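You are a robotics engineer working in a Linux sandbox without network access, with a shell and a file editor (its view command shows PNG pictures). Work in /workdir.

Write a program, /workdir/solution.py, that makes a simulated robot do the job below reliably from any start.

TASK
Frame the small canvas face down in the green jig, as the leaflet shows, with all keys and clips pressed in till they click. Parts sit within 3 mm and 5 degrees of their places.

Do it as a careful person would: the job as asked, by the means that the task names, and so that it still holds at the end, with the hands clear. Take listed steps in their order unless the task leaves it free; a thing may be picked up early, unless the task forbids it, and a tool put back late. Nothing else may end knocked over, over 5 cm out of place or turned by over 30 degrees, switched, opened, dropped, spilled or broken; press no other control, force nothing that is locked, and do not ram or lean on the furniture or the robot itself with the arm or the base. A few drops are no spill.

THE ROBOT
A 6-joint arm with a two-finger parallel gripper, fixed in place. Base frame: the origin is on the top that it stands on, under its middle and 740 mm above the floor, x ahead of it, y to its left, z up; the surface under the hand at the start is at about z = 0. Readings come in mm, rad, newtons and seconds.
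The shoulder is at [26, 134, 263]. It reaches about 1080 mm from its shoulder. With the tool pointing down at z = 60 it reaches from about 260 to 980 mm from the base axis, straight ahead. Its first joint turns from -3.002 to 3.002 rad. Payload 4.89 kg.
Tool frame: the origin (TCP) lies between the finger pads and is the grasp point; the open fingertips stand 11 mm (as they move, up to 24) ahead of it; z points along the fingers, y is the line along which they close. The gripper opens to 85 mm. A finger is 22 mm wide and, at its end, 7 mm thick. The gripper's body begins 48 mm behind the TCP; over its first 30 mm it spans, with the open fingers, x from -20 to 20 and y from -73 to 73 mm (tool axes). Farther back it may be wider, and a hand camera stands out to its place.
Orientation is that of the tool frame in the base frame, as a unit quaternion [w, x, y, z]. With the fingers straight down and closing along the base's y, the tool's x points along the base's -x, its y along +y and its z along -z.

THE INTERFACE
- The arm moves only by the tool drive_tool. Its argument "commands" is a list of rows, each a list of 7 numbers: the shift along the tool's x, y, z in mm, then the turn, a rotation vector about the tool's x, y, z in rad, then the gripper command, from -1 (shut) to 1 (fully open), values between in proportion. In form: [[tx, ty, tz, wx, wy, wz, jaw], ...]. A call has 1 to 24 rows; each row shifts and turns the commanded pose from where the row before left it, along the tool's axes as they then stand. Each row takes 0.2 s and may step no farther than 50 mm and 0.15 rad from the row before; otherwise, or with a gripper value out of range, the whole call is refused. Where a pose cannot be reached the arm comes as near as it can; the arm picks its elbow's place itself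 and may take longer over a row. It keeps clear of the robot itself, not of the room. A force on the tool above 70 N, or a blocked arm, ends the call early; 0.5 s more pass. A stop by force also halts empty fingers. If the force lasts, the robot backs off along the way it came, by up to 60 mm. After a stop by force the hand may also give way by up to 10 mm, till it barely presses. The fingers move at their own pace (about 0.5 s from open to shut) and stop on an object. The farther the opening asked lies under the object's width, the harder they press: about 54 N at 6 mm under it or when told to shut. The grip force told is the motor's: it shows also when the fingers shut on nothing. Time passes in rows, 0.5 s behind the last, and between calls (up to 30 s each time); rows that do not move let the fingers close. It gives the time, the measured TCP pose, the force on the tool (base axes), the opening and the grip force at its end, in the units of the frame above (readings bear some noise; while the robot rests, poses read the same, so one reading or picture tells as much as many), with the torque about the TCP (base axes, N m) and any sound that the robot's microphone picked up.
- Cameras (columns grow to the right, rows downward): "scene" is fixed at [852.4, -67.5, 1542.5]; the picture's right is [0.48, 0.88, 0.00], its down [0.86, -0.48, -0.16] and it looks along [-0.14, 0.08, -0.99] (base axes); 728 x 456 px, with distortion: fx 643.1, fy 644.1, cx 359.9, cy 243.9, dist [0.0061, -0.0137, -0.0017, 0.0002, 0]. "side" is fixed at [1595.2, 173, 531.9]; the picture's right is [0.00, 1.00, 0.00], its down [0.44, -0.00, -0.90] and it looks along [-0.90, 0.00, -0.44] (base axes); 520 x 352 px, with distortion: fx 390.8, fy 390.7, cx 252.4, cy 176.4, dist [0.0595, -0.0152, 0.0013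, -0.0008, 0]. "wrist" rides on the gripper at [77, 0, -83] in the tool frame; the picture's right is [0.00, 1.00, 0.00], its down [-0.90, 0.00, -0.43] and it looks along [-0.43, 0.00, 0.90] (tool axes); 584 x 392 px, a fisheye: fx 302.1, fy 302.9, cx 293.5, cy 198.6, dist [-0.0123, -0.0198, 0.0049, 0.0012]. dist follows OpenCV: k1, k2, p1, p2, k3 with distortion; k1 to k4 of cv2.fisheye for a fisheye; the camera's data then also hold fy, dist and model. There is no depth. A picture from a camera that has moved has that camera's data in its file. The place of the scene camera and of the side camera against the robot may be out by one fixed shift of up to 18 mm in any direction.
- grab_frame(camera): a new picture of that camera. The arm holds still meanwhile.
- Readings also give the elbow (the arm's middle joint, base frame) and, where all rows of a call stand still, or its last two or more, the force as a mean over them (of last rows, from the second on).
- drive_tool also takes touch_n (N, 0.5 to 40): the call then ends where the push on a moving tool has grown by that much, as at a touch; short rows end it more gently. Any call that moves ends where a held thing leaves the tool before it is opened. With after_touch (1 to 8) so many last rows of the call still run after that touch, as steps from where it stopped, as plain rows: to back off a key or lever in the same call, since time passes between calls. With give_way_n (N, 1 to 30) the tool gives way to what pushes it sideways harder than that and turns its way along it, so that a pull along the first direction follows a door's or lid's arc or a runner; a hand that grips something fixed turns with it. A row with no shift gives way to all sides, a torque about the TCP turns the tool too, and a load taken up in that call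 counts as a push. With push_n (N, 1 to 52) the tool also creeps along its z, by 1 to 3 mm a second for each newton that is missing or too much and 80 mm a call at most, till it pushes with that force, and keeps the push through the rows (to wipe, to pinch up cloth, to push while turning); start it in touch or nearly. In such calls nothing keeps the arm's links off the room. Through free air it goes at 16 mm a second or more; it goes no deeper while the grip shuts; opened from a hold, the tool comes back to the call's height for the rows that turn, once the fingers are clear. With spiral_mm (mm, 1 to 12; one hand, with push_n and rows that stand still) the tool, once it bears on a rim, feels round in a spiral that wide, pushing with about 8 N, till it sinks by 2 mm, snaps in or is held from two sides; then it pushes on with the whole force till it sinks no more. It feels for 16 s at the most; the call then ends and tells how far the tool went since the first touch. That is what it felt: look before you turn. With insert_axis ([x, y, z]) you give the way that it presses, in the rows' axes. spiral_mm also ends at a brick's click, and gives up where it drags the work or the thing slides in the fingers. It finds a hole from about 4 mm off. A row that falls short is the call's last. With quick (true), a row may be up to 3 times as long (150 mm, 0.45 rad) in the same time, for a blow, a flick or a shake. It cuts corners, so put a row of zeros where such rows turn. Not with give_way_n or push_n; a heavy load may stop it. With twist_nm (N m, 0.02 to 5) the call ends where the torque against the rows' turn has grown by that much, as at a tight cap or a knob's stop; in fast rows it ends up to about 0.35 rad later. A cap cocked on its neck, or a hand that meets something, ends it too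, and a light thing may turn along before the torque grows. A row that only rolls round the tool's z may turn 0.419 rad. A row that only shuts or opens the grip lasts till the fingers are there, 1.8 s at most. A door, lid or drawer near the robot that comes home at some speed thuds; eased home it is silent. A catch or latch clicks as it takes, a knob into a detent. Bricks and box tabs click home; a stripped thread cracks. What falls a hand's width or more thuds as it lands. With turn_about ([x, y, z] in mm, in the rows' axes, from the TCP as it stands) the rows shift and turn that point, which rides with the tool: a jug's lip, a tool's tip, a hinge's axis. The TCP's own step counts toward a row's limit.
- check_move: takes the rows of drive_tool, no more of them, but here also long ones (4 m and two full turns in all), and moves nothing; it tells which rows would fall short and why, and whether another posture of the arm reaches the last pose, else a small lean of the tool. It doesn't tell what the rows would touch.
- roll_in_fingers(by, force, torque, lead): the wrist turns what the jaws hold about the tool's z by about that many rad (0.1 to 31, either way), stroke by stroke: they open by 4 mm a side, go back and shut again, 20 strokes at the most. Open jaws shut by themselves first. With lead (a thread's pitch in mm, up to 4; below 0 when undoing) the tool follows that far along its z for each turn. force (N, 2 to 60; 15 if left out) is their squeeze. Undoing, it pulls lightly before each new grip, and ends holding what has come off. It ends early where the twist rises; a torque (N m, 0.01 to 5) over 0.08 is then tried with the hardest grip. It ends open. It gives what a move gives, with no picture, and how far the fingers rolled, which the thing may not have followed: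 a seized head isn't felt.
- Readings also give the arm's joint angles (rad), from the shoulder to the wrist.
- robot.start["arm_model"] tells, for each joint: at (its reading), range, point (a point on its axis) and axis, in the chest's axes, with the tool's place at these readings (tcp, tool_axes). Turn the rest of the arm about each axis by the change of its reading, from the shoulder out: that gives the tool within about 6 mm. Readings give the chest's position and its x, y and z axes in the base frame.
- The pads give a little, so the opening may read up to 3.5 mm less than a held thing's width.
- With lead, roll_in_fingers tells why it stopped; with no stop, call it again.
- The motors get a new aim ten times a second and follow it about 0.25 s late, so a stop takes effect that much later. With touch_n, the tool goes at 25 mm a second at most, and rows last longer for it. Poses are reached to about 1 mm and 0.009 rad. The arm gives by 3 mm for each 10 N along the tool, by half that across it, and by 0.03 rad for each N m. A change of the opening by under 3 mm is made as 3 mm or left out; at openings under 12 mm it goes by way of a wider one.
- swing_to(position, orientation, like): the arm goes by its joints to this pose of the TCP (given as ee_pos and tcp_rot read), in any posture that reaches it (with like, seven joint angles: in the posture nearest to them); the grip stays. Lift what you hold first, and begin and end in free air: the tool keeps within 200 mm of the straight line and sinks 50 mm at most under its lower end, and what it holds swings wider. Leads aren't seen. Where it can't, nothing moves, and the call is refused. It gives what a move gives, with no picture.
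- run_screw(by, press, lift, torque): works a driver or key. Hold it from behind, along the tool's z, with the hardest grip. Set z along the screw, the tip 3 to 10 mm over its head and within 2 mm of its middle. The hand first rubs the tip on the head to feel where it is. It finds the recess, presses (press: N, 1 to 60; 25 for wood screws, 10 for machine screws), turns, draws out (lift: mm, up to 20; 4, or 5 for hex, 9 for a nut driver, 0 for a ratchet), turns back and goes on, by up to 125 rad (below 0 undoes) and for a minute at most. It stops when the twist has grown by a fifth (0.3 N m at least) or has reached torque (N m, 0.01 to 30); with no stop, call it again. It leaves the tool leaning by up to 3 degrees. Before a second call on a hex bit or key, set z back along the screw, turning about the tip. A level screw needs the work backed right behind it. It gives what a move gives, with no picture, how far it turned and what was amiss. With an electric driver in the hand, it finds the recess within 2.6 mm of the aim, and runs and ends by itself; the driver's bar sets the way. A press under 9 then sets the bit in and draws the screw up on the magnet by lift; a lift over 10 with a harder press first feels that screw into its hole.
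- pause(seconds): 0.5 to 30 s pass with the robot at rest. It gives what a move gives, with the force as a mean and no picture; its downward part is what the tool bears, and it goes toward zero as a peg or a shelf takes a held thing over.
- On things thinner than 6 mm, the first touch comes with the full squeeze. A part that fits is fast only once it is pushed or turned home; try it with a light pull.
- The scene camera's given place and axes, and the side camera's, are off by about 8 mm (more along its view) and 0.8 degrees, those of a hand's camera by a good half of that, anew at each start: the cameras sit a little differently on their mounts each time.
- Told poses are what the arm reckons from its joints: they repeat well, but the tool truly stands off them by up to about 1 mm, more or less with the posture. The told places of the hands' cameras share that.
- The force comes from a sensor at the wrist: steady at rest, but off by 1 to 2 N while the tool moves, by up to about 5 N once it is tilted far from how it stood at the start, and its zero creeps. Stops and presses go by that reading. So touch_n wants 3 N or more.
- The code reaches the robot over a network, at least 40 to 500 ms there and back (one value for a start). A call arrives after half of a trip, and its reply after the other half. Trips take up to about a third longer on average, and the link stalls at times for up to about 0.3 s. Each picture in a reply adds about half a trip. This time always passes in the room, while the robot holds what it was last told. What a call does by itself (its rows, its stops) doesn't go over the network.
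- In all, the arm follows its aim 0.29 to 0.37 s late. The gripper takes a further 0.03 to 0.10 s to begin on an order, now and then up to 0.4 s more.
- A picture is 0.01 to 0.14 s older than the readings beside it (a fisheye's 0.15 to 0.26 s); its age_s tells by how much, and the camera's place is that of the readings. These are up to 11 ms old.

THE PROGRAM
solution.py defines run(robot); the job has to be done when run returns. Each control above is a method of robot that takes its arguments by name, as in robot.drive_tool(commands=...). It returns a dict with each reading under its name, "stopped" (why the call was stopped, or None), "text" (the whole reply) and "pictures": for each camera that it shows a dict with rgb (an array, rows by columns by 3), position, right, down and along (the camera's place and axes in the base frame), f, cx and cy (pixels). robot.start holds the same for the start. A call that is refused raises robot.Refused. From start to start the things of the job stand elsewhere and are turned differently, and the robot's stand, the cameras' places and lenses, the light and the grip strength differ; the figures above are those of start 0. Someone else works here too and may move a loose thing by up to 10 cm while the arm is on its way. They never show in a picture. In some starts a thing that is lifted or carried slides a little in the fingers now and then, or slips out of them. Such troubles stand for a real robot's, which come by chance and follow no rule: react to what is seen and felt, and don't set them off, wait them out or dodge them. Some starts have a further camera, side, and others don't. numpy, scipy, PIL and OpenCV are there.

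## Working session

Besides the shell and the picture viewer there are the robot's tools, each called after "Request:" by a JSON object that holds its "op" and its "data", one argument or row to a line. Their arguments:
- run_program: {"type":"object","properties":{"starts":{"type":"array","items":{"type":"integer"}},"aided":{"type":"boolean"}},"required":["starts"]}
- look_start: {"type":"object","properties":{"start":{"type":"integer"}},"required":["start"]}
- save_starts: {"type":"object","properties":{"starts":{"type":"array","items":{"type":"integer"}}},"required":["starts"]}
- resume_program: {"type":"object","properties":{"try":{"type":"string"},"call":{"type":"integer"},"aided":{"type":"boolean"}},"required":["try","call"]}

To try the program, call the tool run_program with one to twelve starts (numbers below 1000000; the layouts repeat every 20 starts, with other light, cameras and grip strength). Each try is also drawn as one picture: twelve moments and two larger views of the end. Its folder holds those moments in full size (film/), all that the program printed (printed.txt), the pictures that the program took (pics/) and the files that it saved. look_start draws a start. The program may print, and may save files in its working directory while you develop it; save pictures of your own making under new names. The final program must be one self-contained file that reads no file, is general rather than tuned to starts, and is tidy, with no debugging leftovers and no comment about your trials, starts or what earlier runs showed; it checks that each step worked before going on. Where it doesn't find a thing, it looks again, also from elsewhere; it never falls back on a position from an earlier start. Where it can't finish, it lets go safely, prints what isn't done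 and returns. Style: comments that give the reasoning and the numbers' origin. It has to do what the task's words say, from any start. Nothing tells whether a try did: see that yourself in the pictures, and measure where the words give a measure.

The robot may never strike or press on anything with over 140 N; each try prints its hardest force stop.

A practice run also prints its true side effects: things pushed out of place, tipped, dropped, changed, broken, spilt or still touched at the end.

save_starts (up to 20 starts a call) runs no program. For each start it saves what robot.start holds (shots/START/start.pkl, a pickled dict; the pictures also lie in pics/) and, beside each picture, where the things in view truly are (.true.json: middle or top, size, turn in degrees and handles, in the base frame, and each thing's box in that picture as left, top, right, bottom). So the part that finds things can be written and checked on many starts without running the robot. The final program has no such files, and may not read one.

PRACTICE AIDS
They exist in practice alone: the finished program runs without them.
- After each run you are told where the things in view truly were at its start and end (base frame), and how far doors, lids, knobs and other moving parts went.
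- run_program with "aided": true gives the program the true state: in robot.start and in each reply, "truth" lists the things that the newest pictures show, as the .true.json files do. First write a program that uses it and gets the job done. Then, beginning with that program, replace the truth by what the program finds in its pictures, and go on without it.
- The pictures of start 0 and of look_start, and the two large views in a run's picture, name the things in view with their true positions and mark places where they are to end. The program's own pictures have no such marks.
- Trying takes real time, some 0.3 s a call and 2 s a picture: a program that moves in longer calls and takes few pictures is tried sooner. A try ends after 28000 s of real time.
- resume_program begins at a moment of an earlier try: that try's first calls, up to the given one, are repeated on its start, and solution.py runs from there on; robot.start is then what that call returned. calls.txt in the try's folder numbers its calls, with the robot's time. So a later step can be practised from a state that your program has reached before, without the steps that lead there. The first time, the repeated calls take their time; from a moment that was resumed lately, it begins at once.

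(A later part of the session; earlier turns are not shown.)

Request:
{"op": "run_program", "data": {
  "starts": [21,22,23,24,25,26,27,28,29,30,32,33],
  "aided": true
}}

```text
start 21: the program ran to its end; ended at 1632 s after 1036 calls; force stops 0; side effects: none; picture: runs/033_start21/film.png
truly, at the start (base frame, mm): long frame moulding middle [392.0, -24.0, 12.0], turned 141.0 degrees; short frame moulding middle [331.0, -181.0, 12.0], turned 136.0 degrees; long frame moulding middle [345.0, -98.0, 12.0], turned -42.0 degrees; short frame moulding middle [276.0, -253.0, 12.0], turned -35.0 degrees; small canvas middle [886.0, 344.0, 9.0], turned 44.0 degrees; dovetail key middle [693.0, 319.0, 8.0], turned 103.0 degrees; canvas clip middle [662.0, 358.0, 7.0], turned 154.0 degrees; dovetail key middle [737.0, 271.0, 8.0], turned 137.0 degrees; canvas clip middle [955.0, 524.0, 7.0], turned -43.0 degrees; dovetail key middle [605.0, 370.0, 8.0], turned 84.0 degrees; canvas clip middle [636.0, 527.0, 7.0], turned -133.0 degrees; dovetail key middle [826.0, 623.0, 8.0], turned 102.0 degrees; canvas clip middle [501.0, 332.0, 7.0], turned -67.0 degrees
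truly, at the end (base frame, mm): long frame moulding middle [524.0, 184.0, 24.0], turned -135.0 degrees; short frame moulding middle [502.0, 14.0, 24.0], turned -45.0 degrees; long frame moulding middle [672.0, 36.0, 24.0], turned 45.0 degrees; short frame moulding middle [693.0, 205.0, 24.0], turned 135.0 degrees; small canvas middle [598.0, 110.0, 27.0], turned 44.0 degrees; dovetail key middle [576.0, -65.0, 28.0], turned -45.0 degrees; canvas clip middle [687.0, 199.0, 37.0], turned 136.0 degrees; dovetail key middle [619.0, 284.0, 28.0], turned 135.0 degrees; canvas clip middle [893.0, 404.0, 11.0], turned -44.0 degrees; dovetail key middle [772.0, 131.0, 28.0], turned 45.0 degrees; canvas clip middle [530.0, 178.0, 37.0], turned -134.0 degrees; dovetail key middle [424.0, 89.0, 28.0], turned 45.0 degrees; canvas clip middle [666.0, 42.0, 37.0], turned 45.0 degrees; leaflet middle [334.0, 371.0, 133.0], turned 45.0 degrees; clip holder middle [728.0, 488.0, 8.0], turned 45.0 degrees
[c160 p27] trying again: a short moulding was not where it had been
[c492 p55] trying again: a clip was not where it had been
[c504 p58] trying again: a clip was not where it had been
[c516 p61] trying again: a clip was not where it had been
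[c528 p64] trying again: a clip was not where it had been
[c804 p88] trying again: stopped in row 10: the held thing left the tool; the commanded pose is now the measured one
[c830 p94] trying again: what seemed to be a clip does not look like one
[c850 p99] trying again: a clip was not where it had been
[c862 p102] trying again: a clip was not where it had been
[c874 p105] trying again: what seemed to be a clip does not look like one
[c882 p107] trying again: a clip was not where it had been
[c910 p113] trying again: a clip was not where it had been
[c918 p115] trying again: a clip was not where it had been
[c926 p117] trying again: a clip was not where it had been
[c934 p119] trying again: a clip was not where it had been
[c942 p121] trying again: a clip was not where it had been
[c950 p123] trying again: a clip was not where it had been
[c958 p125] trying again: a clip was not where it had been
[c966 p127] trying again: a clip was not where it had been
[c974 p129] trying again: a clip was not where it had been
[c982 p131] trying again: a clip was not where it had been
[c990 p133] trying again: a clip was not where it had been
[c998 p135] trying again: a clip was not where it had been
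[c1006 p137] trying again: a clip was not where it had been
[c1014 p139] trying again: a clip was not where it had been
[c1014 p139] giving up: a clip was not where it had been
[c1036 p142] not done: clip
[c1036 p142] robot 1632 s, real 1872 s, cpu 240 s

start 22: the program ran to its end; ended at 1254 s after 935 calls; force stops 0; side effects: none; picture: runs/033_start22/film.png
truly, at the start (base frame, mm): long frame moulding middle [396.0, -88.0, 12.0], turned 139.0 degrees; short frame moulding middle [273.0, -205.0, 12.0], turned -44.0 degrees; long frame moulding middle [306.0, -115.0, 12.0], turned -42.0 degrees; short frame moulding middle [252.0, -322.0, 12.0], turned -46.0 degrees; small canvas middle [864.0, 338.0, 9.0], turned 139.0 degrees; dovetail key middle [703.0, 279.0, 8.0], turned -150.0 degrees; canvas clip middle [523.0, 416.0, 7.0], turned -67.0 degrees; dovetail key middle [857.0, 163.0, 8.0], turned -45.0 degrees; canvas clip middle [546.0, 543.0, 7.0], turned 34.0 degrees; dovetail key middle [458.0, 228.0, 8.0], turned 167.0 degrees; canvas clip middle [772.0, 594.0, 7.0], turned 73.0 degrees; dovetail key middle [558.0, 455.0, 8.0], turned -53.0 degrees; canvas clip middle [596.0, 342.0, 7.0], turned 177.0 degrees; clip holder middle [693.0, 453.0, 8.0], turned 45.0 degrees; leaflet middle [279.0, 229.0, 133.0], turned 54.0 degrees
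truly, at the end (base frame, mm): long frame moulding middle [488.0, 148.0, 24.0], turned -135.0 degrees; short frame moulding middle [467.0, -20.0, 24.0], turned -45.0 degrees; long frame moulding middle [636.0, 1.0, 24.0], turned 45.0 degrees; short frame moulding middle [657.0, 170.0, 24.0], turned 135.0 degrees; small canvas middle [562.0, 74.0, 27.0], turned 45.0 degrees; dovetail key middle [736.0, 96.0, 28.0], turned -134.0 degrees; canvas clip middle [494.0, 142.0, 37.0], turned -135.0 degrees; dovetail key middle [584.0, 249.0, 28.0], turned -45.0 degrees; canvas clip middle [630.0, 7.0, 37.0], turned 45.0 degrees; dovetail key middle [541.0, -99.0, 28.0], turned 135.0 degrees; canvas clip middle [473.0, -14.0, 37.0], turned -44.0 degrees; dovetail key middle [388.0, 53.0, 28.0], turned -135.0 degrees; canvas clip middle [651.0, 164.0, 37.0], turned 135.0 degrees; leaflet middle [277.0, 232.0, 133.0], turned 54.0 degrees; clip holder middle [693.0, 453.0, 8.0], turned 45.0 degrees
[c501 p54] trying again: a canvas did not go into its place
[c935 p91] the canvas is framed
[c935 p91] robot 1254 s, real 1436 s, cpu 114 s

start 23: the program ran to its end; ended at 1927 s after 1088 calls; force stops 0; side effects: none; picture: runs/033_start23/film.png
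truly, at the start (base frame, mm): long frame moulding middle [409.0, -15.0, 12.0], turned 137.0 degrees; short frame moulding middle [318.0, -176.0, 12.0], turned 132.0 degrees; long frame moulding middle [323.0, -67.0, 12.0], turned -49.0 degrees; short frame moulding middle [231.0, -244.0, 12.0], turned -58.0 degrees; small canvas middle [865.0, 347.0, 9.0], turned 44.0 degrees; dovetail key middle [492.0, 309.0, 8.0], turned 71.0 degrees; canvas clip middle [455.0, 497.0, 7.0], turned 23.0 degrees; dovetail key middle [551.0, 406.0, 8.0], turned -131.0 degrees; canvas clip middle [796.0, 489.0, 7.0], turned -42.0 degrees; dovetail key middle [684.0, 315.0, 8.0], turned 42.0 degrees; canvas clip middle [612.0, 654.0, 7.0], turned 99.0 degrees; dovetail key middle [837.0, 634.0, 8.0], turned -113.0 degrees; canvas clip middle [927.0, 541.0, 7.0], turned -34.0 degrees; leaflet middle [297.0, 334.0, 133.0], turned 48.0 degrees
truly, at the end (base frame, mm): long frame moulding middle [488.0, 219.0, 24.0], turned -135.0 degrees; short frame moulding middle [658.0, 240.0, 24.0], turned 135.0 degrees; long frame moulding middle [636.0, 71.0, 24.0], turned 45.0 degrees; short frame moulding middle [467.0, 49.0, 24.0], turned -45.0 degrees; small canvas middle [562.0, 145.0, 27.0], turned 45.0 degrees; dovetail key middle [736.0, 166.0, 28.0], turned 45.0 degrees; canvas clip middle [652.0, 234.0, 37.0], turned 136.0 degrees; dovetail key middle [584.0, 319.0, 28.0], turned 135.0 degrees; canvas clip middle [494.0, 213.0, 37.0], turned -137.0 degrees; dovetail key middle [541.0, -29.0, 28.0], turned -45.0 degrees; canvas clip middle [630.0, 77.0, 37.0], turned 46.0 degrees; dovetail key middle [388.0, 124.0, 28.0], turned -134.0 degrees; canvas clip middle [473.0, 55.0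, 37.0], turned -46.0 degrees; leaflet middle [296.0, 336.0, 133.0], turned 48.0 degrees
[c557 p62] trying again: a clip was not where it had been
[c630 p69] trying again: a clip was not where it had been
[c685 p74] trying again: a clip has slipped in the fingers
[c703 p77] trying again: the fingers met something beside a clip
[c755 p84] trying again: a clip cannot be taken where it lies
[c867 p95] trying again: a clip cannot be taken where it lies
[c875 p97] trying again: a clip cannot be taken where it lies
[c883 p99] trying again: a clip cannot be taken where it lies
[c891 p101] trying again: a clip cannot be taken where it lies
[c899 p103] trying again: a clip cannot be taken where it lies
[c907 p105] trying again: a clip cannot be taken where it lies
[c915 p107] trying again: a clip cannot be taken where it lies
[c923 p109] trying again: a clip cannot be taken where it lies
[c931 p111] trying again: a clip cannot be taken where it lies
[c1088 p126] the canvas is framed
[c1088 p126] robot 1926 s, real 2121 s, cpu 222 s

start 24: the program ran to its end; ended at 1390 s after 949 calls; force stops 0; side effects: none; picture: runs/033_start24/film.png
truly, at the start (base frame, mm): long frame moulding middle [397.0, 1.0, 12.0], turned 134.0 degrees; short frame moulding middle [295.0, -144.0, 12.0], turned 133.0 degrees; long frame moulding middle [349.0, -76.0, 12.0], turned -41.0 degrees; short frame moulding middle [278.0, -290.0, 12.0], turned -32.0 degrees; small canvas middle [917.0, 339.0, 9.0], turned -145.0 degrees; dovetail key middle [653.0, 364.0, 8.0], turned -10.0 degrees; canvas clip middle [500.0, 469.0, 7.0], turned 49.0 degrees; dovetail key middle [842.0, 476.0, 8.0], turned -50.0 degrees; canvas clip middle [707.0, 645.0, 7.0], turned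 -108.0 degrees; dovetail key middle [888.0, 545.0, 8.0], turned 97.0 degrees; canvas clip middle [811.0, 193.0, 7.0], turned 69.0 degrees; dovetail key middle [505.0, 575.0, 8.0], turned 30.0 degrees; canvas clip middle [765.0, 409.0, 7.0], turned -133.0 degrees; leaflet middle [297.0, 297.0, 133.0], turned 41.0 degrees
truly, at the end (base frame, mm): long frame moulding middle [672.0, 35.0, 24.0], turned 45.0 degrees; short frame moulding middle [503.0, 14.0, 24.0], turned -45.0 degrees; long frame moulding middle [524.0, 184.0, 24.0], turned -135.0 degrees; short frame moulding middle [693.0, 205.0, 24.0], turned 135.0 degrees; small canvas middle [598.0, 110.0, 27.0], turned 45.0 degrees; dovetail key middle [619.0, 284.0, 28.0], turned -45.0 degrees; canvas clip middle [508.0, 20.0, 37.0], turned -42.0 degrees; dovetail key middle [772.0, 131.0, 28.0], turned 46.0 degrees; canvas clip middle [666.0, 41.0, 37.0], turned 46.0 degrees; dovetail key middle [424.0, 88.0, 28.0], turned 45.0 degrees; canvas clip middle [687.0, 199.0, 37.0], turned 134.0 degrees; dovetail key middle [577.0, -65.0, 28.0], turned -46.0 degrees; canvas clip middle [530.0, 177.0, 37.0], turned -136.0 degrees; leaflet middle [298.0, 299.0, 133.0], turned 41.0 degrees
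[c126 p23] trying again: a long moulding was not where it had been
[c949 p93] the canvas is framed
[c949 p93] robot 1390 s, real 1581 s, cpu 114 s

start 25: the program ran to its end; ended at 1298 s after 857 calls; force stops 0; side effects: none; picture: runs/033_start25/film.png
truly, at the start (base frame, mm): long frame moulding middle [418.0, -32.0, 12.0], turned -43.0 degrees; short frame moulding middle [366.0, -205.0, 12.0], turned 141.0 degrees; long frame moulding middle [402.0, -109.0, 12.0], turned -44.0 degrees; short frame moulding middle [215.0, -228.0, 12.0], turned -40.0 degrees; small canvas middle [917.0, 346.0, 9.0], turned 39.0 degrees; dovetail key middle [494.0, 330.0, 8.0], turned -20.0 degrees; canvas clip middle [762.0, 434.0, 7.0], turned -97.0 degrees; dovetail key middle [715.0, 293.0, 8.0], turned 30.0 degrees; canvas clip middle [597.0, 450.0, 7.0], turned 140.0 degrees; dovetail key middle [545.0, 588.0, 8.0], turned -75.0 degrees; canvas clip middle [566.0, 529.0, 7.0], turned -126.0 degrees; dovetail key middle [694.0, 334.0, 8.0], turned 135.0 degrees; canvas clip middle [788.0, 644.0, 7.0], turned -57.0 degrees; leaflet middle [337.0, 370.0, 133.0], turned 45.0 degrees
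truly, at the end (base frame, mm): long frame moulding middle [523.0, 184.0, 24.0], turned -135.0 degrees; short frame moulding middle [693.0, 205.0, 24.0], turned 135.0 degrees; long frame moulding middle [671.0, 36.0, 24.0], turned 45.0 degrees; short frame moulding middle [502.0, 15.0, 24.0], turned -45.0 degrees; small canvas middle [597.0, 110.0, 27.0], turned -135.0 degrees; dovetail key middle [576.0, -64.0, 28.0], turned -45.0 degrees; canvas clip middle [529.0, 178.0, 37.0], turned -136.0 degrees; dovetail key middle [772.0, 131.0, 28.0], turned 45.0 degrees; canvas clip middle [687.0, 199.0, 37.0], turned 137.0 degrees; dovetail key middle [423.0, 89.0, 28.0], turned -135.0 degrees; canvas clip middle [666.0, 42.0, 37.0], turned 43.0 degrees; dovetail key middle [619.0, 284.0, 28.0], turned 135.0 degrees; canvas clip middle [508.0, 21.0, 37.0], turned -46.0 degrees; leaflet middle [334.0, 373.0, 133.0], turned 45.0 degrees; clip holder middle [728.0, 488.0, 8.0], turned 45.0 degrees
[c190 p31] trying again: a short moulding was not where it had been
[c203 p34] trying again: a short moulding was not where it had been
[c857 p89] the canvas is framed
[c857 p89] robot 1298 s, real 1469 s, cpu 101 s

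start 26: the program ran to its end; ended at 1375 s after 930 calls; force stops 1, the hardest at 70 N; side effects: none; picture: runs/033_start26/film.png
truly, at the start (base frame, mm): long frame moulding middle [292.0, 162.0, 12.0], turned -178.0 degrees; short frame moulding middle [379.0, 12.0, 12.0], turned -179.0 degrees; long frame moulding middle [339.0, 84.0, 12.0], turned -4.0 degrees; short frame moulding middle [389.0, -88.0, 12.0], turned 17.0 degrees; small canvas middle [430.0, 815.0, 9.0], turned -66.0 degrees; dovetail key middle [512.0, 633.0, 8.0], turned -28.0 degrees; canvas clip middle [434.0, 635.0, 7.0], turned -68.0 degrees; dovetail key middle [331.0, 621.0, 8.0], turned 121.0 degrees; canvas clip middle [237.0, 875.0, 7.0], turned -157.0 degrees; dovetail key middle [20.0, 736.0, 8.0], turned 114.0 degrees; canvas clip middle [141.0, 499.0, 7.0], turned 57.0 degrees; dovetail key middle [241.0, 665.0, 8.0], turned -160.0 degrees; canvas clip middle [267.0, 721.0, 7.0], turned -75.0 degrees; leaflet middle [-24.0, 400.0, 133.0], turned 90.0 degrees; clip holder middle [170.0, 760.0, 8.0], turned 90.0 degrees
truly, at the end (base frame, mm): long frame moulding middle [241.0, 399.0, 24.0], turned -90.0 degrees; short frame moulding middle [346.0, 534.0, 24.0], turned 180.0 degrees; long frame moulding middle [450.0, 399.0, 24.0], turned 90.0 degrees; short frame moulding middle [345.0, 265.0, 24.0], turned 0.0 degrees; small canvas middle [345.0, 399.0, 27.0], turned 90.0 degrees; dovetail key middle [453.0, 261.0, 28.0], turned 1.0 degrees; canvas clip middle [441.0, 399.0, 37.0], turned 94.0 degrees; dovetail key middle [453.0, 537.0, 28.0], turned 90.0 degrees; canvas clip middle [346.0, 273.0, 37.0], turned -1.0 degrees; dovetail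 key middle [237.0, 261.0, 28.0], turned 90.0 degrees; canvas clip middle [346.0, 525.0, 37.0], turned -179.0 degrees; dovetail key middle [238.0, 537.0, 28.0], turned 180.0 degrees; canvas clip middle [249.0, 399.0, 37.0], turned -92.0 degrees; leaflet middle [-27.0, 408.0, 133.0], turned 90.0 degrees; clip holder middle [170.0, 760.0, 8.0], turned 90.0 degrees
[c308 p41] trying again: stopped in row 8: the held thing left the tool; the commanded pose is now the measured one
[c930 p89] the canvas is framed
[c930 p89] robot 1374 s, real 1563 s, cpu 102 s

start 27: the program ran to its end; ended at 1121 s after 675 calls; force stops 1, the hardest at 70 N; side effects: none; picture: runs/033_start27/film.png
truly, at the start (base frame, mm): long frame moulding middle [356.0, 168.0, 12.0], turned -173.0 degrees; short frame moulding middle [339.0, -2.0, 12.0], turned 179.0 degrees; long frame moulding middle [378.0, 75.0, 12.0], turned -5.0 degrees; short frame moulding middle [379.0, -104.0, 12.0], turned -16.0 degrees; small canvas middle [400.0, 809.0, 9.0], turned 91.0 degrees; dovetail key middle [477.0, 635.0, 8.0], turned -69.0 degrees; canvas clip middle [149.0, 414.0, 7.0], turned -80.0 degrees; dovetail key middle [279.0, 799.0, 8.0], turned 97.0 degrees; canvas clip middle [53.0, 695.0, 7.0], turned -40.0 degrees; dovetail key middle [153.0, 566.0, 8.0], turned -16.0 degrees; canvas clip middle [173.0, 744.0, 17.0], turned 74.0 degrees; dovetail key middle [209.0, 833.0, 8.0], turned -75.0 degrees; canvas clip middle [292.0, 618.0, 7.0], turned -93.0 degrees
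truly, at the end (base frame, mm): long frame moulding middle [240.0, 400.0, 24.0], turned -90.0 degrees; short frame moulding middle [345.0, 265.0, 24.0], turned 0.0 degrees; long frame moulding middle [450.0, 399.0, 24.0], turned 90.0 degrees; short frame moulding middle [345.0, 535.0, 24.0], turned 180.0 degrees; small canvas middle [400.0, 809.0, 9.0], turned 91.0 degrees; dovetail key middle [453.0, 262.0, 28.0], turned 180.0 degrees; canvas clip middle [149.0, 414.0, 7.0], turned -80.0 degrees; dovetail key middle [453.0, 537.0, 28.0], turned 90.0 degrees; canvas clip middle [53.0, 695.0, 7.0], turned -40.0 degrees; dovetail key middle [237.0, 538.0, 28.0], turned 0.0 degrees; canvas clip middle [173.0, 744.0, 17.0], turned 74.0 degrees; dovetail key middle [237.0, 262.0, 28.0], turned -90.0 degrees; canvas clip middle [292.0, 618.0, 7.0], turned -93.0 degrees; leaflet middle [-12.0, 402.0, 133.0], turned 90.0 degrees
[c443 p50] trying again: a clip was not where it had been
[c455 p53] trying again: a clip was not where it had been
[c467 p56] trying again: a clip was not where it had been
[c479 p59] trying again: a clip was not where it had been
[c491 p62] trying again: a clip was not where it had been
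[c503 p65] trying again: a clip was not where it had been
[c515 p68] trying again: a clip was not where it had been
[c527 p71] trying again: a clip was not where it had been
[c539 p74] trying again: a clip was not where it had been
[c551 p77] trying again: a clip was not where it had been
[c563 p80] trying again: a clip was not where it had been
[c575 p83] trying again: a clip was not where it had been
[c587 p86] trying again: a clip was not where it had been
[c599 p89] trying again: a clip was not where it had been
[c611 p92] trying again: a clip was not where it had been
[c623 p95] trying again: a clip was not where it had been
[c635 p98] trying again: a clip was not where it had been
[c647 p101] trying again: a clip was not where it had been
[c659 p104] trying again: a clip was not where it had been
[c671 p107] trying again: a clip was not where it had been
[c671 p107] giving up: a clip was not where it had been
[c675 p108] not done: canvas, clip, clip, clip, clip
[c675 p108] robot 1121 s, real 1324 s, cpu 208 s

start 28: the program ran to its end; ended at 313 s after 165 calls; force stops 0; side effects: none; picture: runs/033_start28/film.png
truly, at the start (base frame, mm): long frame moulding middle [458.0, -78.0, 12.0], turned 139.0 degrees; short frame moulding middle [324.0, -170.0, 12.0], turned 135.0 degrees; long frame moulding middle [373.0, -101.0, 12.0], turned -47.0 degrees; short frame moulding middle [258.0, -190.0, 12.0], turned 135.0 degrees; small canvas middle [949.0, 349.0, 9.0], turned -134.0 degrees; dovetail key middle [564.0, 381.0, 8.0], turned -139.0 degrees; canvas clip middle [840.0, 450.0, 7.0], turned -178.0 degrees; dovetail key middle [848.0, 92.0, 8.0], turned 33.0 degrees; canvas clip middle [568.0, 531.0, 7.0], turned 95.0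 degrees; dovetail key middle [852.0, 221.0, 8.0], turned -155.0 degrees; canvas clip middle [699.0, 353.0, 7.0], turned -19.0 degrees; dovetail key middle [870.0, 568.0, 8.0], turned 118.0 degrees; canvas clip middle [636.0, 612.0, 7.0], turned -162.0 degrees; leaflet middle [315.0, 259.0, 133.0], turned 49.0 degrees; clip holder middle [728.0, 488.0, 8.0], turned 45.0 degrees
truly, at the end (base frame, mm): long frame moulding middle [458.0, -78.0, 12.0], turned 139.0 degrees; short frame moulding middle [324.0, -170.0, 12.0], turned 135.0 degrees; long frame moulding middle [373.0, -101.0, 12.0], turned -47.0 degrees; short frame moulding middle [258.0, -190.0, 12.0], turned 135.0 degrees; small canvas middle [949.0, 349.0, 9.0], turned -134.0 degrees; dovetail key middle [598.0, 478.0, 8.0], turned -130.0 degrees; canvas clip middle [840.0, 450.0, 7.0], turned -178.0 degrees; dovetail key middle [848.0, 92.0, 8.0], turned 33.0 degrees; canvas clip middle [568.0, 531.0, 7.0], turned 95.0 degrees; dovetail key middle [852.0, 221.0, 8.0], turned -155.0 degrees; canvas clip middle [699.0, 353.0, 7.0], turned -19.0 degrees; dovetail key middle [870.0, 568.0, 8.0], turned 118.0 degrees; canvas clip middle [636.0, 612.0, 7.0], turned -162.0 degrees; leaflet middle [315.0, 259.0, 133.0], turned 49.0 degrees; clip holder middle [728.0, 488.0, 8.0], turned 45.0 degrees
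[c85 p20] trying again: a key was not where it had been
[c98 p23] trying again: a key was not where it had been
[c148 p29] trying again: a clip was not where it had been
[c161 p32] trying again: what seemed to be a clip does not look like one
[c161 p32] giving up: what seemed to be a clip does not look like one
[c165 p33] not done: long moulding, long moulding, short moulding, short moulding, key, key, key, key, canvas, clip, clip, clip, clip
[c165 p33] robot 312 s, real 380 s, cpu 59 s

start 29: the program ran to its end; ended at 1559 s after 972 calls; force stops 0; side effects: none; picture: runs/033_start29/film.png
truly, at the start (base frame, mm): long frame moulding middle [323.0, 272.0, 12.0], turned -10.0 degrees; short frame moulding middle [352.0, 109.0, 12.0], turned 180.0 degrees; long frame moulding middle [377.0, 184.0, 12.0], turned 2.0 degrees; short frame moulding middle [393.0, 43.0, 12.0], turned 4.0 degrees; small canvas middle [465.0, 872.0, 9.0], turned -89.0 degrees; dovetail key middle [290.0, 965.0, 8.0], turned 119.0 degrees; canvas clip middle [176.0, 461.0, 7.0], turned 30.0 degrees; dovetail key middle [233.0, 748.0, 8.0], turned 12.0 degrees; canvas clip middle [-17.0, 777.0, 7.0], turned 113.0 degrees; dovetail key middle [290.0, 804.0, 8.0], turned 73.0 degrees; canvas clip middle [71.0, 694.0, 7.0], turned 67.0 degrees; dovetail key middle [277.0, 900.0, 8.0], turned -75.0 degrees; canvas clip middle [98.0, 755.0, 7.0], turned -10.0 degrees
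truly, at the end (base frame, mm): long frame moulding middle [450.0, 501.0, 24.0], turned 90.0 degrees; short frame moulding middle [346.0, 366.0, 24.0], turned 0.0 degrees; long frame moulding middle [241.0, 500.0, 24.0], turned -90.0 degrees; short frame moulding middle [346.0, 635.0, 24.0], turned -180.0 degrees; small canvas middle [345.0, 500.0, 27.0], turned -90.0 degrees; dovetail key middle [237.0, 362.0, 28.0], turned 90.0 degrees; canvas clip middle [249.0, 500.0, 37.0], turned -91.0 degrees; dovetail key middle [238.0, 638.0, 28.0], turned -1.0 degrees; canvas clip middle [346.0, 375.0, 37.0], turned -1.0 degrees; dovetail key middle [454.0, 363.0, 28.0], turned 0.0 degrees; canvas clip middle [346.0, 626.0, 37.0], turned -180.0 degrees; dovetail key middle [453.0, 639.0, 28.0], turned -90.0 degrees; canvas clip middle [441.0, 501.0, 37.0], turned 89.0 degrees; leaflet middle [3.0, 428.0, 133.0], turned 97.0 degrees
[c163 p27] trying again: a short moulding was not where it had been
[c972 p95] the canvas is framed
[c972 p95] robot 1559 s, real 1715 s, cpu 106 s

start 30: the program ran to its end; ended at 1416 s after 930 calls; force stops 0; side effects: none; picture: runs/033_start30/film.png
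truly, at the start (base frame, mm): long frame moulding middle [369.0, 240.0, 12.0], turned 51.0 degrees; short frame moulding middle [289.0, -138.0, 12.0], turned 133.0 degrees; long frame moulding middle [310.0, -18.0, 12.0], turned -57.0 degrees; short frame moulding middle [249.0, -217.0, 12.0], turned -41.0 degrees; small canvas middle [870.0, 380.0, 9.0], turned -132.0 degrees; dovetail key middle [774.0, 237.0, 8.0], turned -179.0 degrees; canvas clip middle [861.0, 606.0, 7.0], turned -4.0 degrees; dovetail key middle [502.0, 389.0, 8.0], turned -122.0 degrees; canvas clip middle [705.0, 640.0, 7.0], turned -41.0 degrees; dovetail key middle [759.0, 499.0, 8.0], turned 124.0 degrees; canvas clip middle [675.0, 396.0, 7.0], turned -92.0 degrees; dovetail key middle [549.0, 493.0, 8.0], turned -57.0 degrees; canvas clip middle [733.0, 441.0, 7.0], turned -138.0 degrees; leaflet middle [280.0, 373.0, 133.0], turned 44.0 degrees
truly, at the end (base frame, mm): long frame moulding middle [489.0, 219.0, 24.0], turned -135.0 degrees; short frame moulding middle [468.0, 50.0, 24.0], turned -45.0 degrees; long frame moulding middle [637.0, 71.0, 24.0], turned 45.0 degrees; short frame moulding middle [658.0, 240.0, 24.0], turned 135.0 degrees; small canvas middle [563.0, 145.0, 27.0], turned -135.0 degrees; dovetail key middle [584.0, 319.0, 28.0], turned 134.0 degrees; canvas clip middle [473.0, 56.0, 37.0], turned -43.0 degrees; dovetail key middle [542.0, -29.0, 28.0], turned 135.0 degrees; canvas clip middle [652.0, 234.0, 37.0], turned 134.0 degrees; dovetail key middle [389.0, 124.0, 28.0], turned 45.0 degrees; canvas clip middle [631.0, 77.0, 37.0], turned 46.0 degrees; dovetail key middle [737.0, 167.0, 28.0], turned -134.0 degrees; canvas clip middle [495.0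, 213.0, 37.0], turned -135.0 degrees; leaflet middle [279.0, 373.0, 133.0], turned 44.0 degrees
[c235 p33] trying again: a short moulding did not go into its place
[c273 p36] trying again: stopped in row 20: the held thing left the tool; the commanded pose is now the measured one
[c930 p91] the canvas is framed
[c930 p91] robot 1416 s, real 1620 s, cpu 117 s

start 32: the program ran to its end; ended at 1687 s after 968 calls; force stops 2, the hardest at 70 N; side effects: none; picture: runs/033_start32/film.png
truly, at the start (base frame, mm): long frame moulding middle [350.0, 160.0, 12.0], turned 179.0 degrees; short frame moulding middle [391.0, 12.0, 12.0], turned -179.0 degrees; long frame moulding middle [321.0, 94.0, 12.0], turned 2.0 degrees; short frame moulding middle [418.0, -68.0, 12.0], turned -1.0 degrees; small canvas middle [426.0, 749.0, 9.0], turned 90.0 degrees; dovetail key middle [275.0, 779.0, 8.0], turned -113.0 degrees; canvas clip middle [127.0, 443.0, 7.0], turned 154.0 degrees; dovetail key middle [267.0, 670.0, 8.0], turned -61.0 degrees; canvas clip middle [58.0, 892.0, 7.0], turned 76.0 degrees; dovetail key middle [93.0, 716.0, 8.0], turned 96.0 degrees; canvas clip middle [267.0, 586.0, 9.0], turned 70.0 degrees; dovetail key middle [121.0, 561.0, 8.0], turned -150.0 degrees; canvas clip middle [27.0, 685.0, 7.0], turned 128.0 degrees; leaflet middle [-14.0, 410.0, 133.0], turned 91.0 degrees
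truly, at the end (base frame, mm): long frame moulding middle [240.0, 400.0, 24.0], turned -90.0 degrees; short frame moulding middle [345.0, 535.0, 24.0], turned -180.0 degrees; long frame moulding middle [450.0, 401.0, 24.0], turned 90.0 degrees; short frame moulding middle [345.0, 266.0, 24.0], turned 0.0 degrees; small canvas middle [345.0, 400.0, 27.0], turned 90.0 degrees; dovetail key middle [237.0, 262.0, 28.0], turned -89.0 degrees; canvas clip middle [441.0, 400.0, 37.0], turned 90.0 degrees; dovetail key middle [453.0, 539.0, 28.0], turned -90.0 degrees; canvas clip middle [346.0, 274.0, 37.0], turned -2.0 degrees; dovetail key middle [453.0, 263.0, 28.0], turned 0.0 degrees; canvas clip middle [345.0, 526.0, 37.0], turned -179.0 degrees; dovetail key middle [237.0, 538.0, 28.0], turned 178.0 degrees; canvas clip middle [249.0, 400.0, 37.0], turned -89.0 degrees; leaflet middle [-16.0, 409.0, 133.0], turned 91.0 degrees
[c671 p69] trying again: stopped in row 13: the held thing left the tool; the commanded pose is now the measured one
[c849 p84] trying again: a clip has slipped in the fingers
[c875 p87] trying again: the jaws did not close on a clip as they should
[c968 p96] the canvas is framed
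[c968 p96] robot 1686 s, real 1889 s, cpu 113 s

start 33: the program ran to its end; ended at 1593 s after 1163 calls; force stops 0; side effects: none; picture: runs/033_start33/film.png
truly, at the start (base frame, mm): long frame moulding middle [462.0, -79.0, 12.0], turned 131.0 degrees; short frame moulding middle [351.0, -198.0, 12.0], turned 132.0 degrees; long frame moulding middle [398.0, -130.0, 12.0], turned -45.0 degrees; short frame moulding middle [271.0, -259.0, 12.0], turned 130.0 degrees; small canvas middle [867.0, 304.0, 9.0], turned -42.0 degrees; dovetail key middle [686.0, 369.0, 8.0], turned 55.0 degrees; canvas clip middle [636.0, 651.0, 7.0], turned 11.0 degrees; dovetail key middle [666.0, 535.0, 8.0], turned 84.0 degrees; canvas clip middle [559.0, 305.0, 7.0], turned -41.0 degrees; dovetail key middle [970.0, 490.0, 8.0], turned 59.0 degrees; canvas clip middle [613.0, 479.0, 7.0], turned -46.0 degrees; dovetail key middle [879.0, 529.0, 8.0], turned 126.0 degrees; canvas clip middle [599.0, 350.0, 7.0], turned -172.0 degrees
truly, at the end (base frame, mm): long frame moulding middle [672.0, 36.0, 24.0], turned 45.0 degrees; short frame moulding middle [693.0, 205.0, 24.0], turned 135.0 degrees; long frame moulding middle [524.0, 184.0, 24.0], turned -135.0 degrees; short frame moulding middle [503.0, 15.0, 24.0], turned -45.0 degrees; small canvas middle [598.0, 109.0, 27.0], turned -135.0 degrees; dovetail key middle [577.0, -64.0, 28.0], turned -44.0 degrees; canvas clip middle [509.0, 21.0, 37.0], turned -45.0 degrees; dovetail key middle [619.0, 284.0, 28.0], turned -45.0 degrees; canvas clip middle [530.0, 178.0, 37.0], turned -134.0 degrees; dovetail key middle [424.0, 89.0, 28.0], turned 45.0 degrees; canvas clip middle [666.0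, 42.0, 37.0], turned 45.0 degrees; dovetail key middle [772.0, 131.0, 28.0], turned 45.0 degrees; canvas clip middle [687.0, 199.0, 37.0], turned 133.0 degrees; leaflet middle [368.0, 331.0, 133.0], turned 47.0 degrees
[c113 p21] trying again: a long moulding did not go into its place
[c353 p43] trying again: a key was not where it had been
[c362 p45] trying again: a key was not where it had been
[c727 p76] trying again: a clip has slipped in the fingers
[c748 p79] trying again: the fingers met something beside a clip
[c862 p88] trying again: stopped in row 10: the held thing left the tool; the commanded pose is now the measured one
[c1163 p112] the canvas is framed
[c1163 p112] robot 1593 s, real 1902 s, cpu 150 s
```

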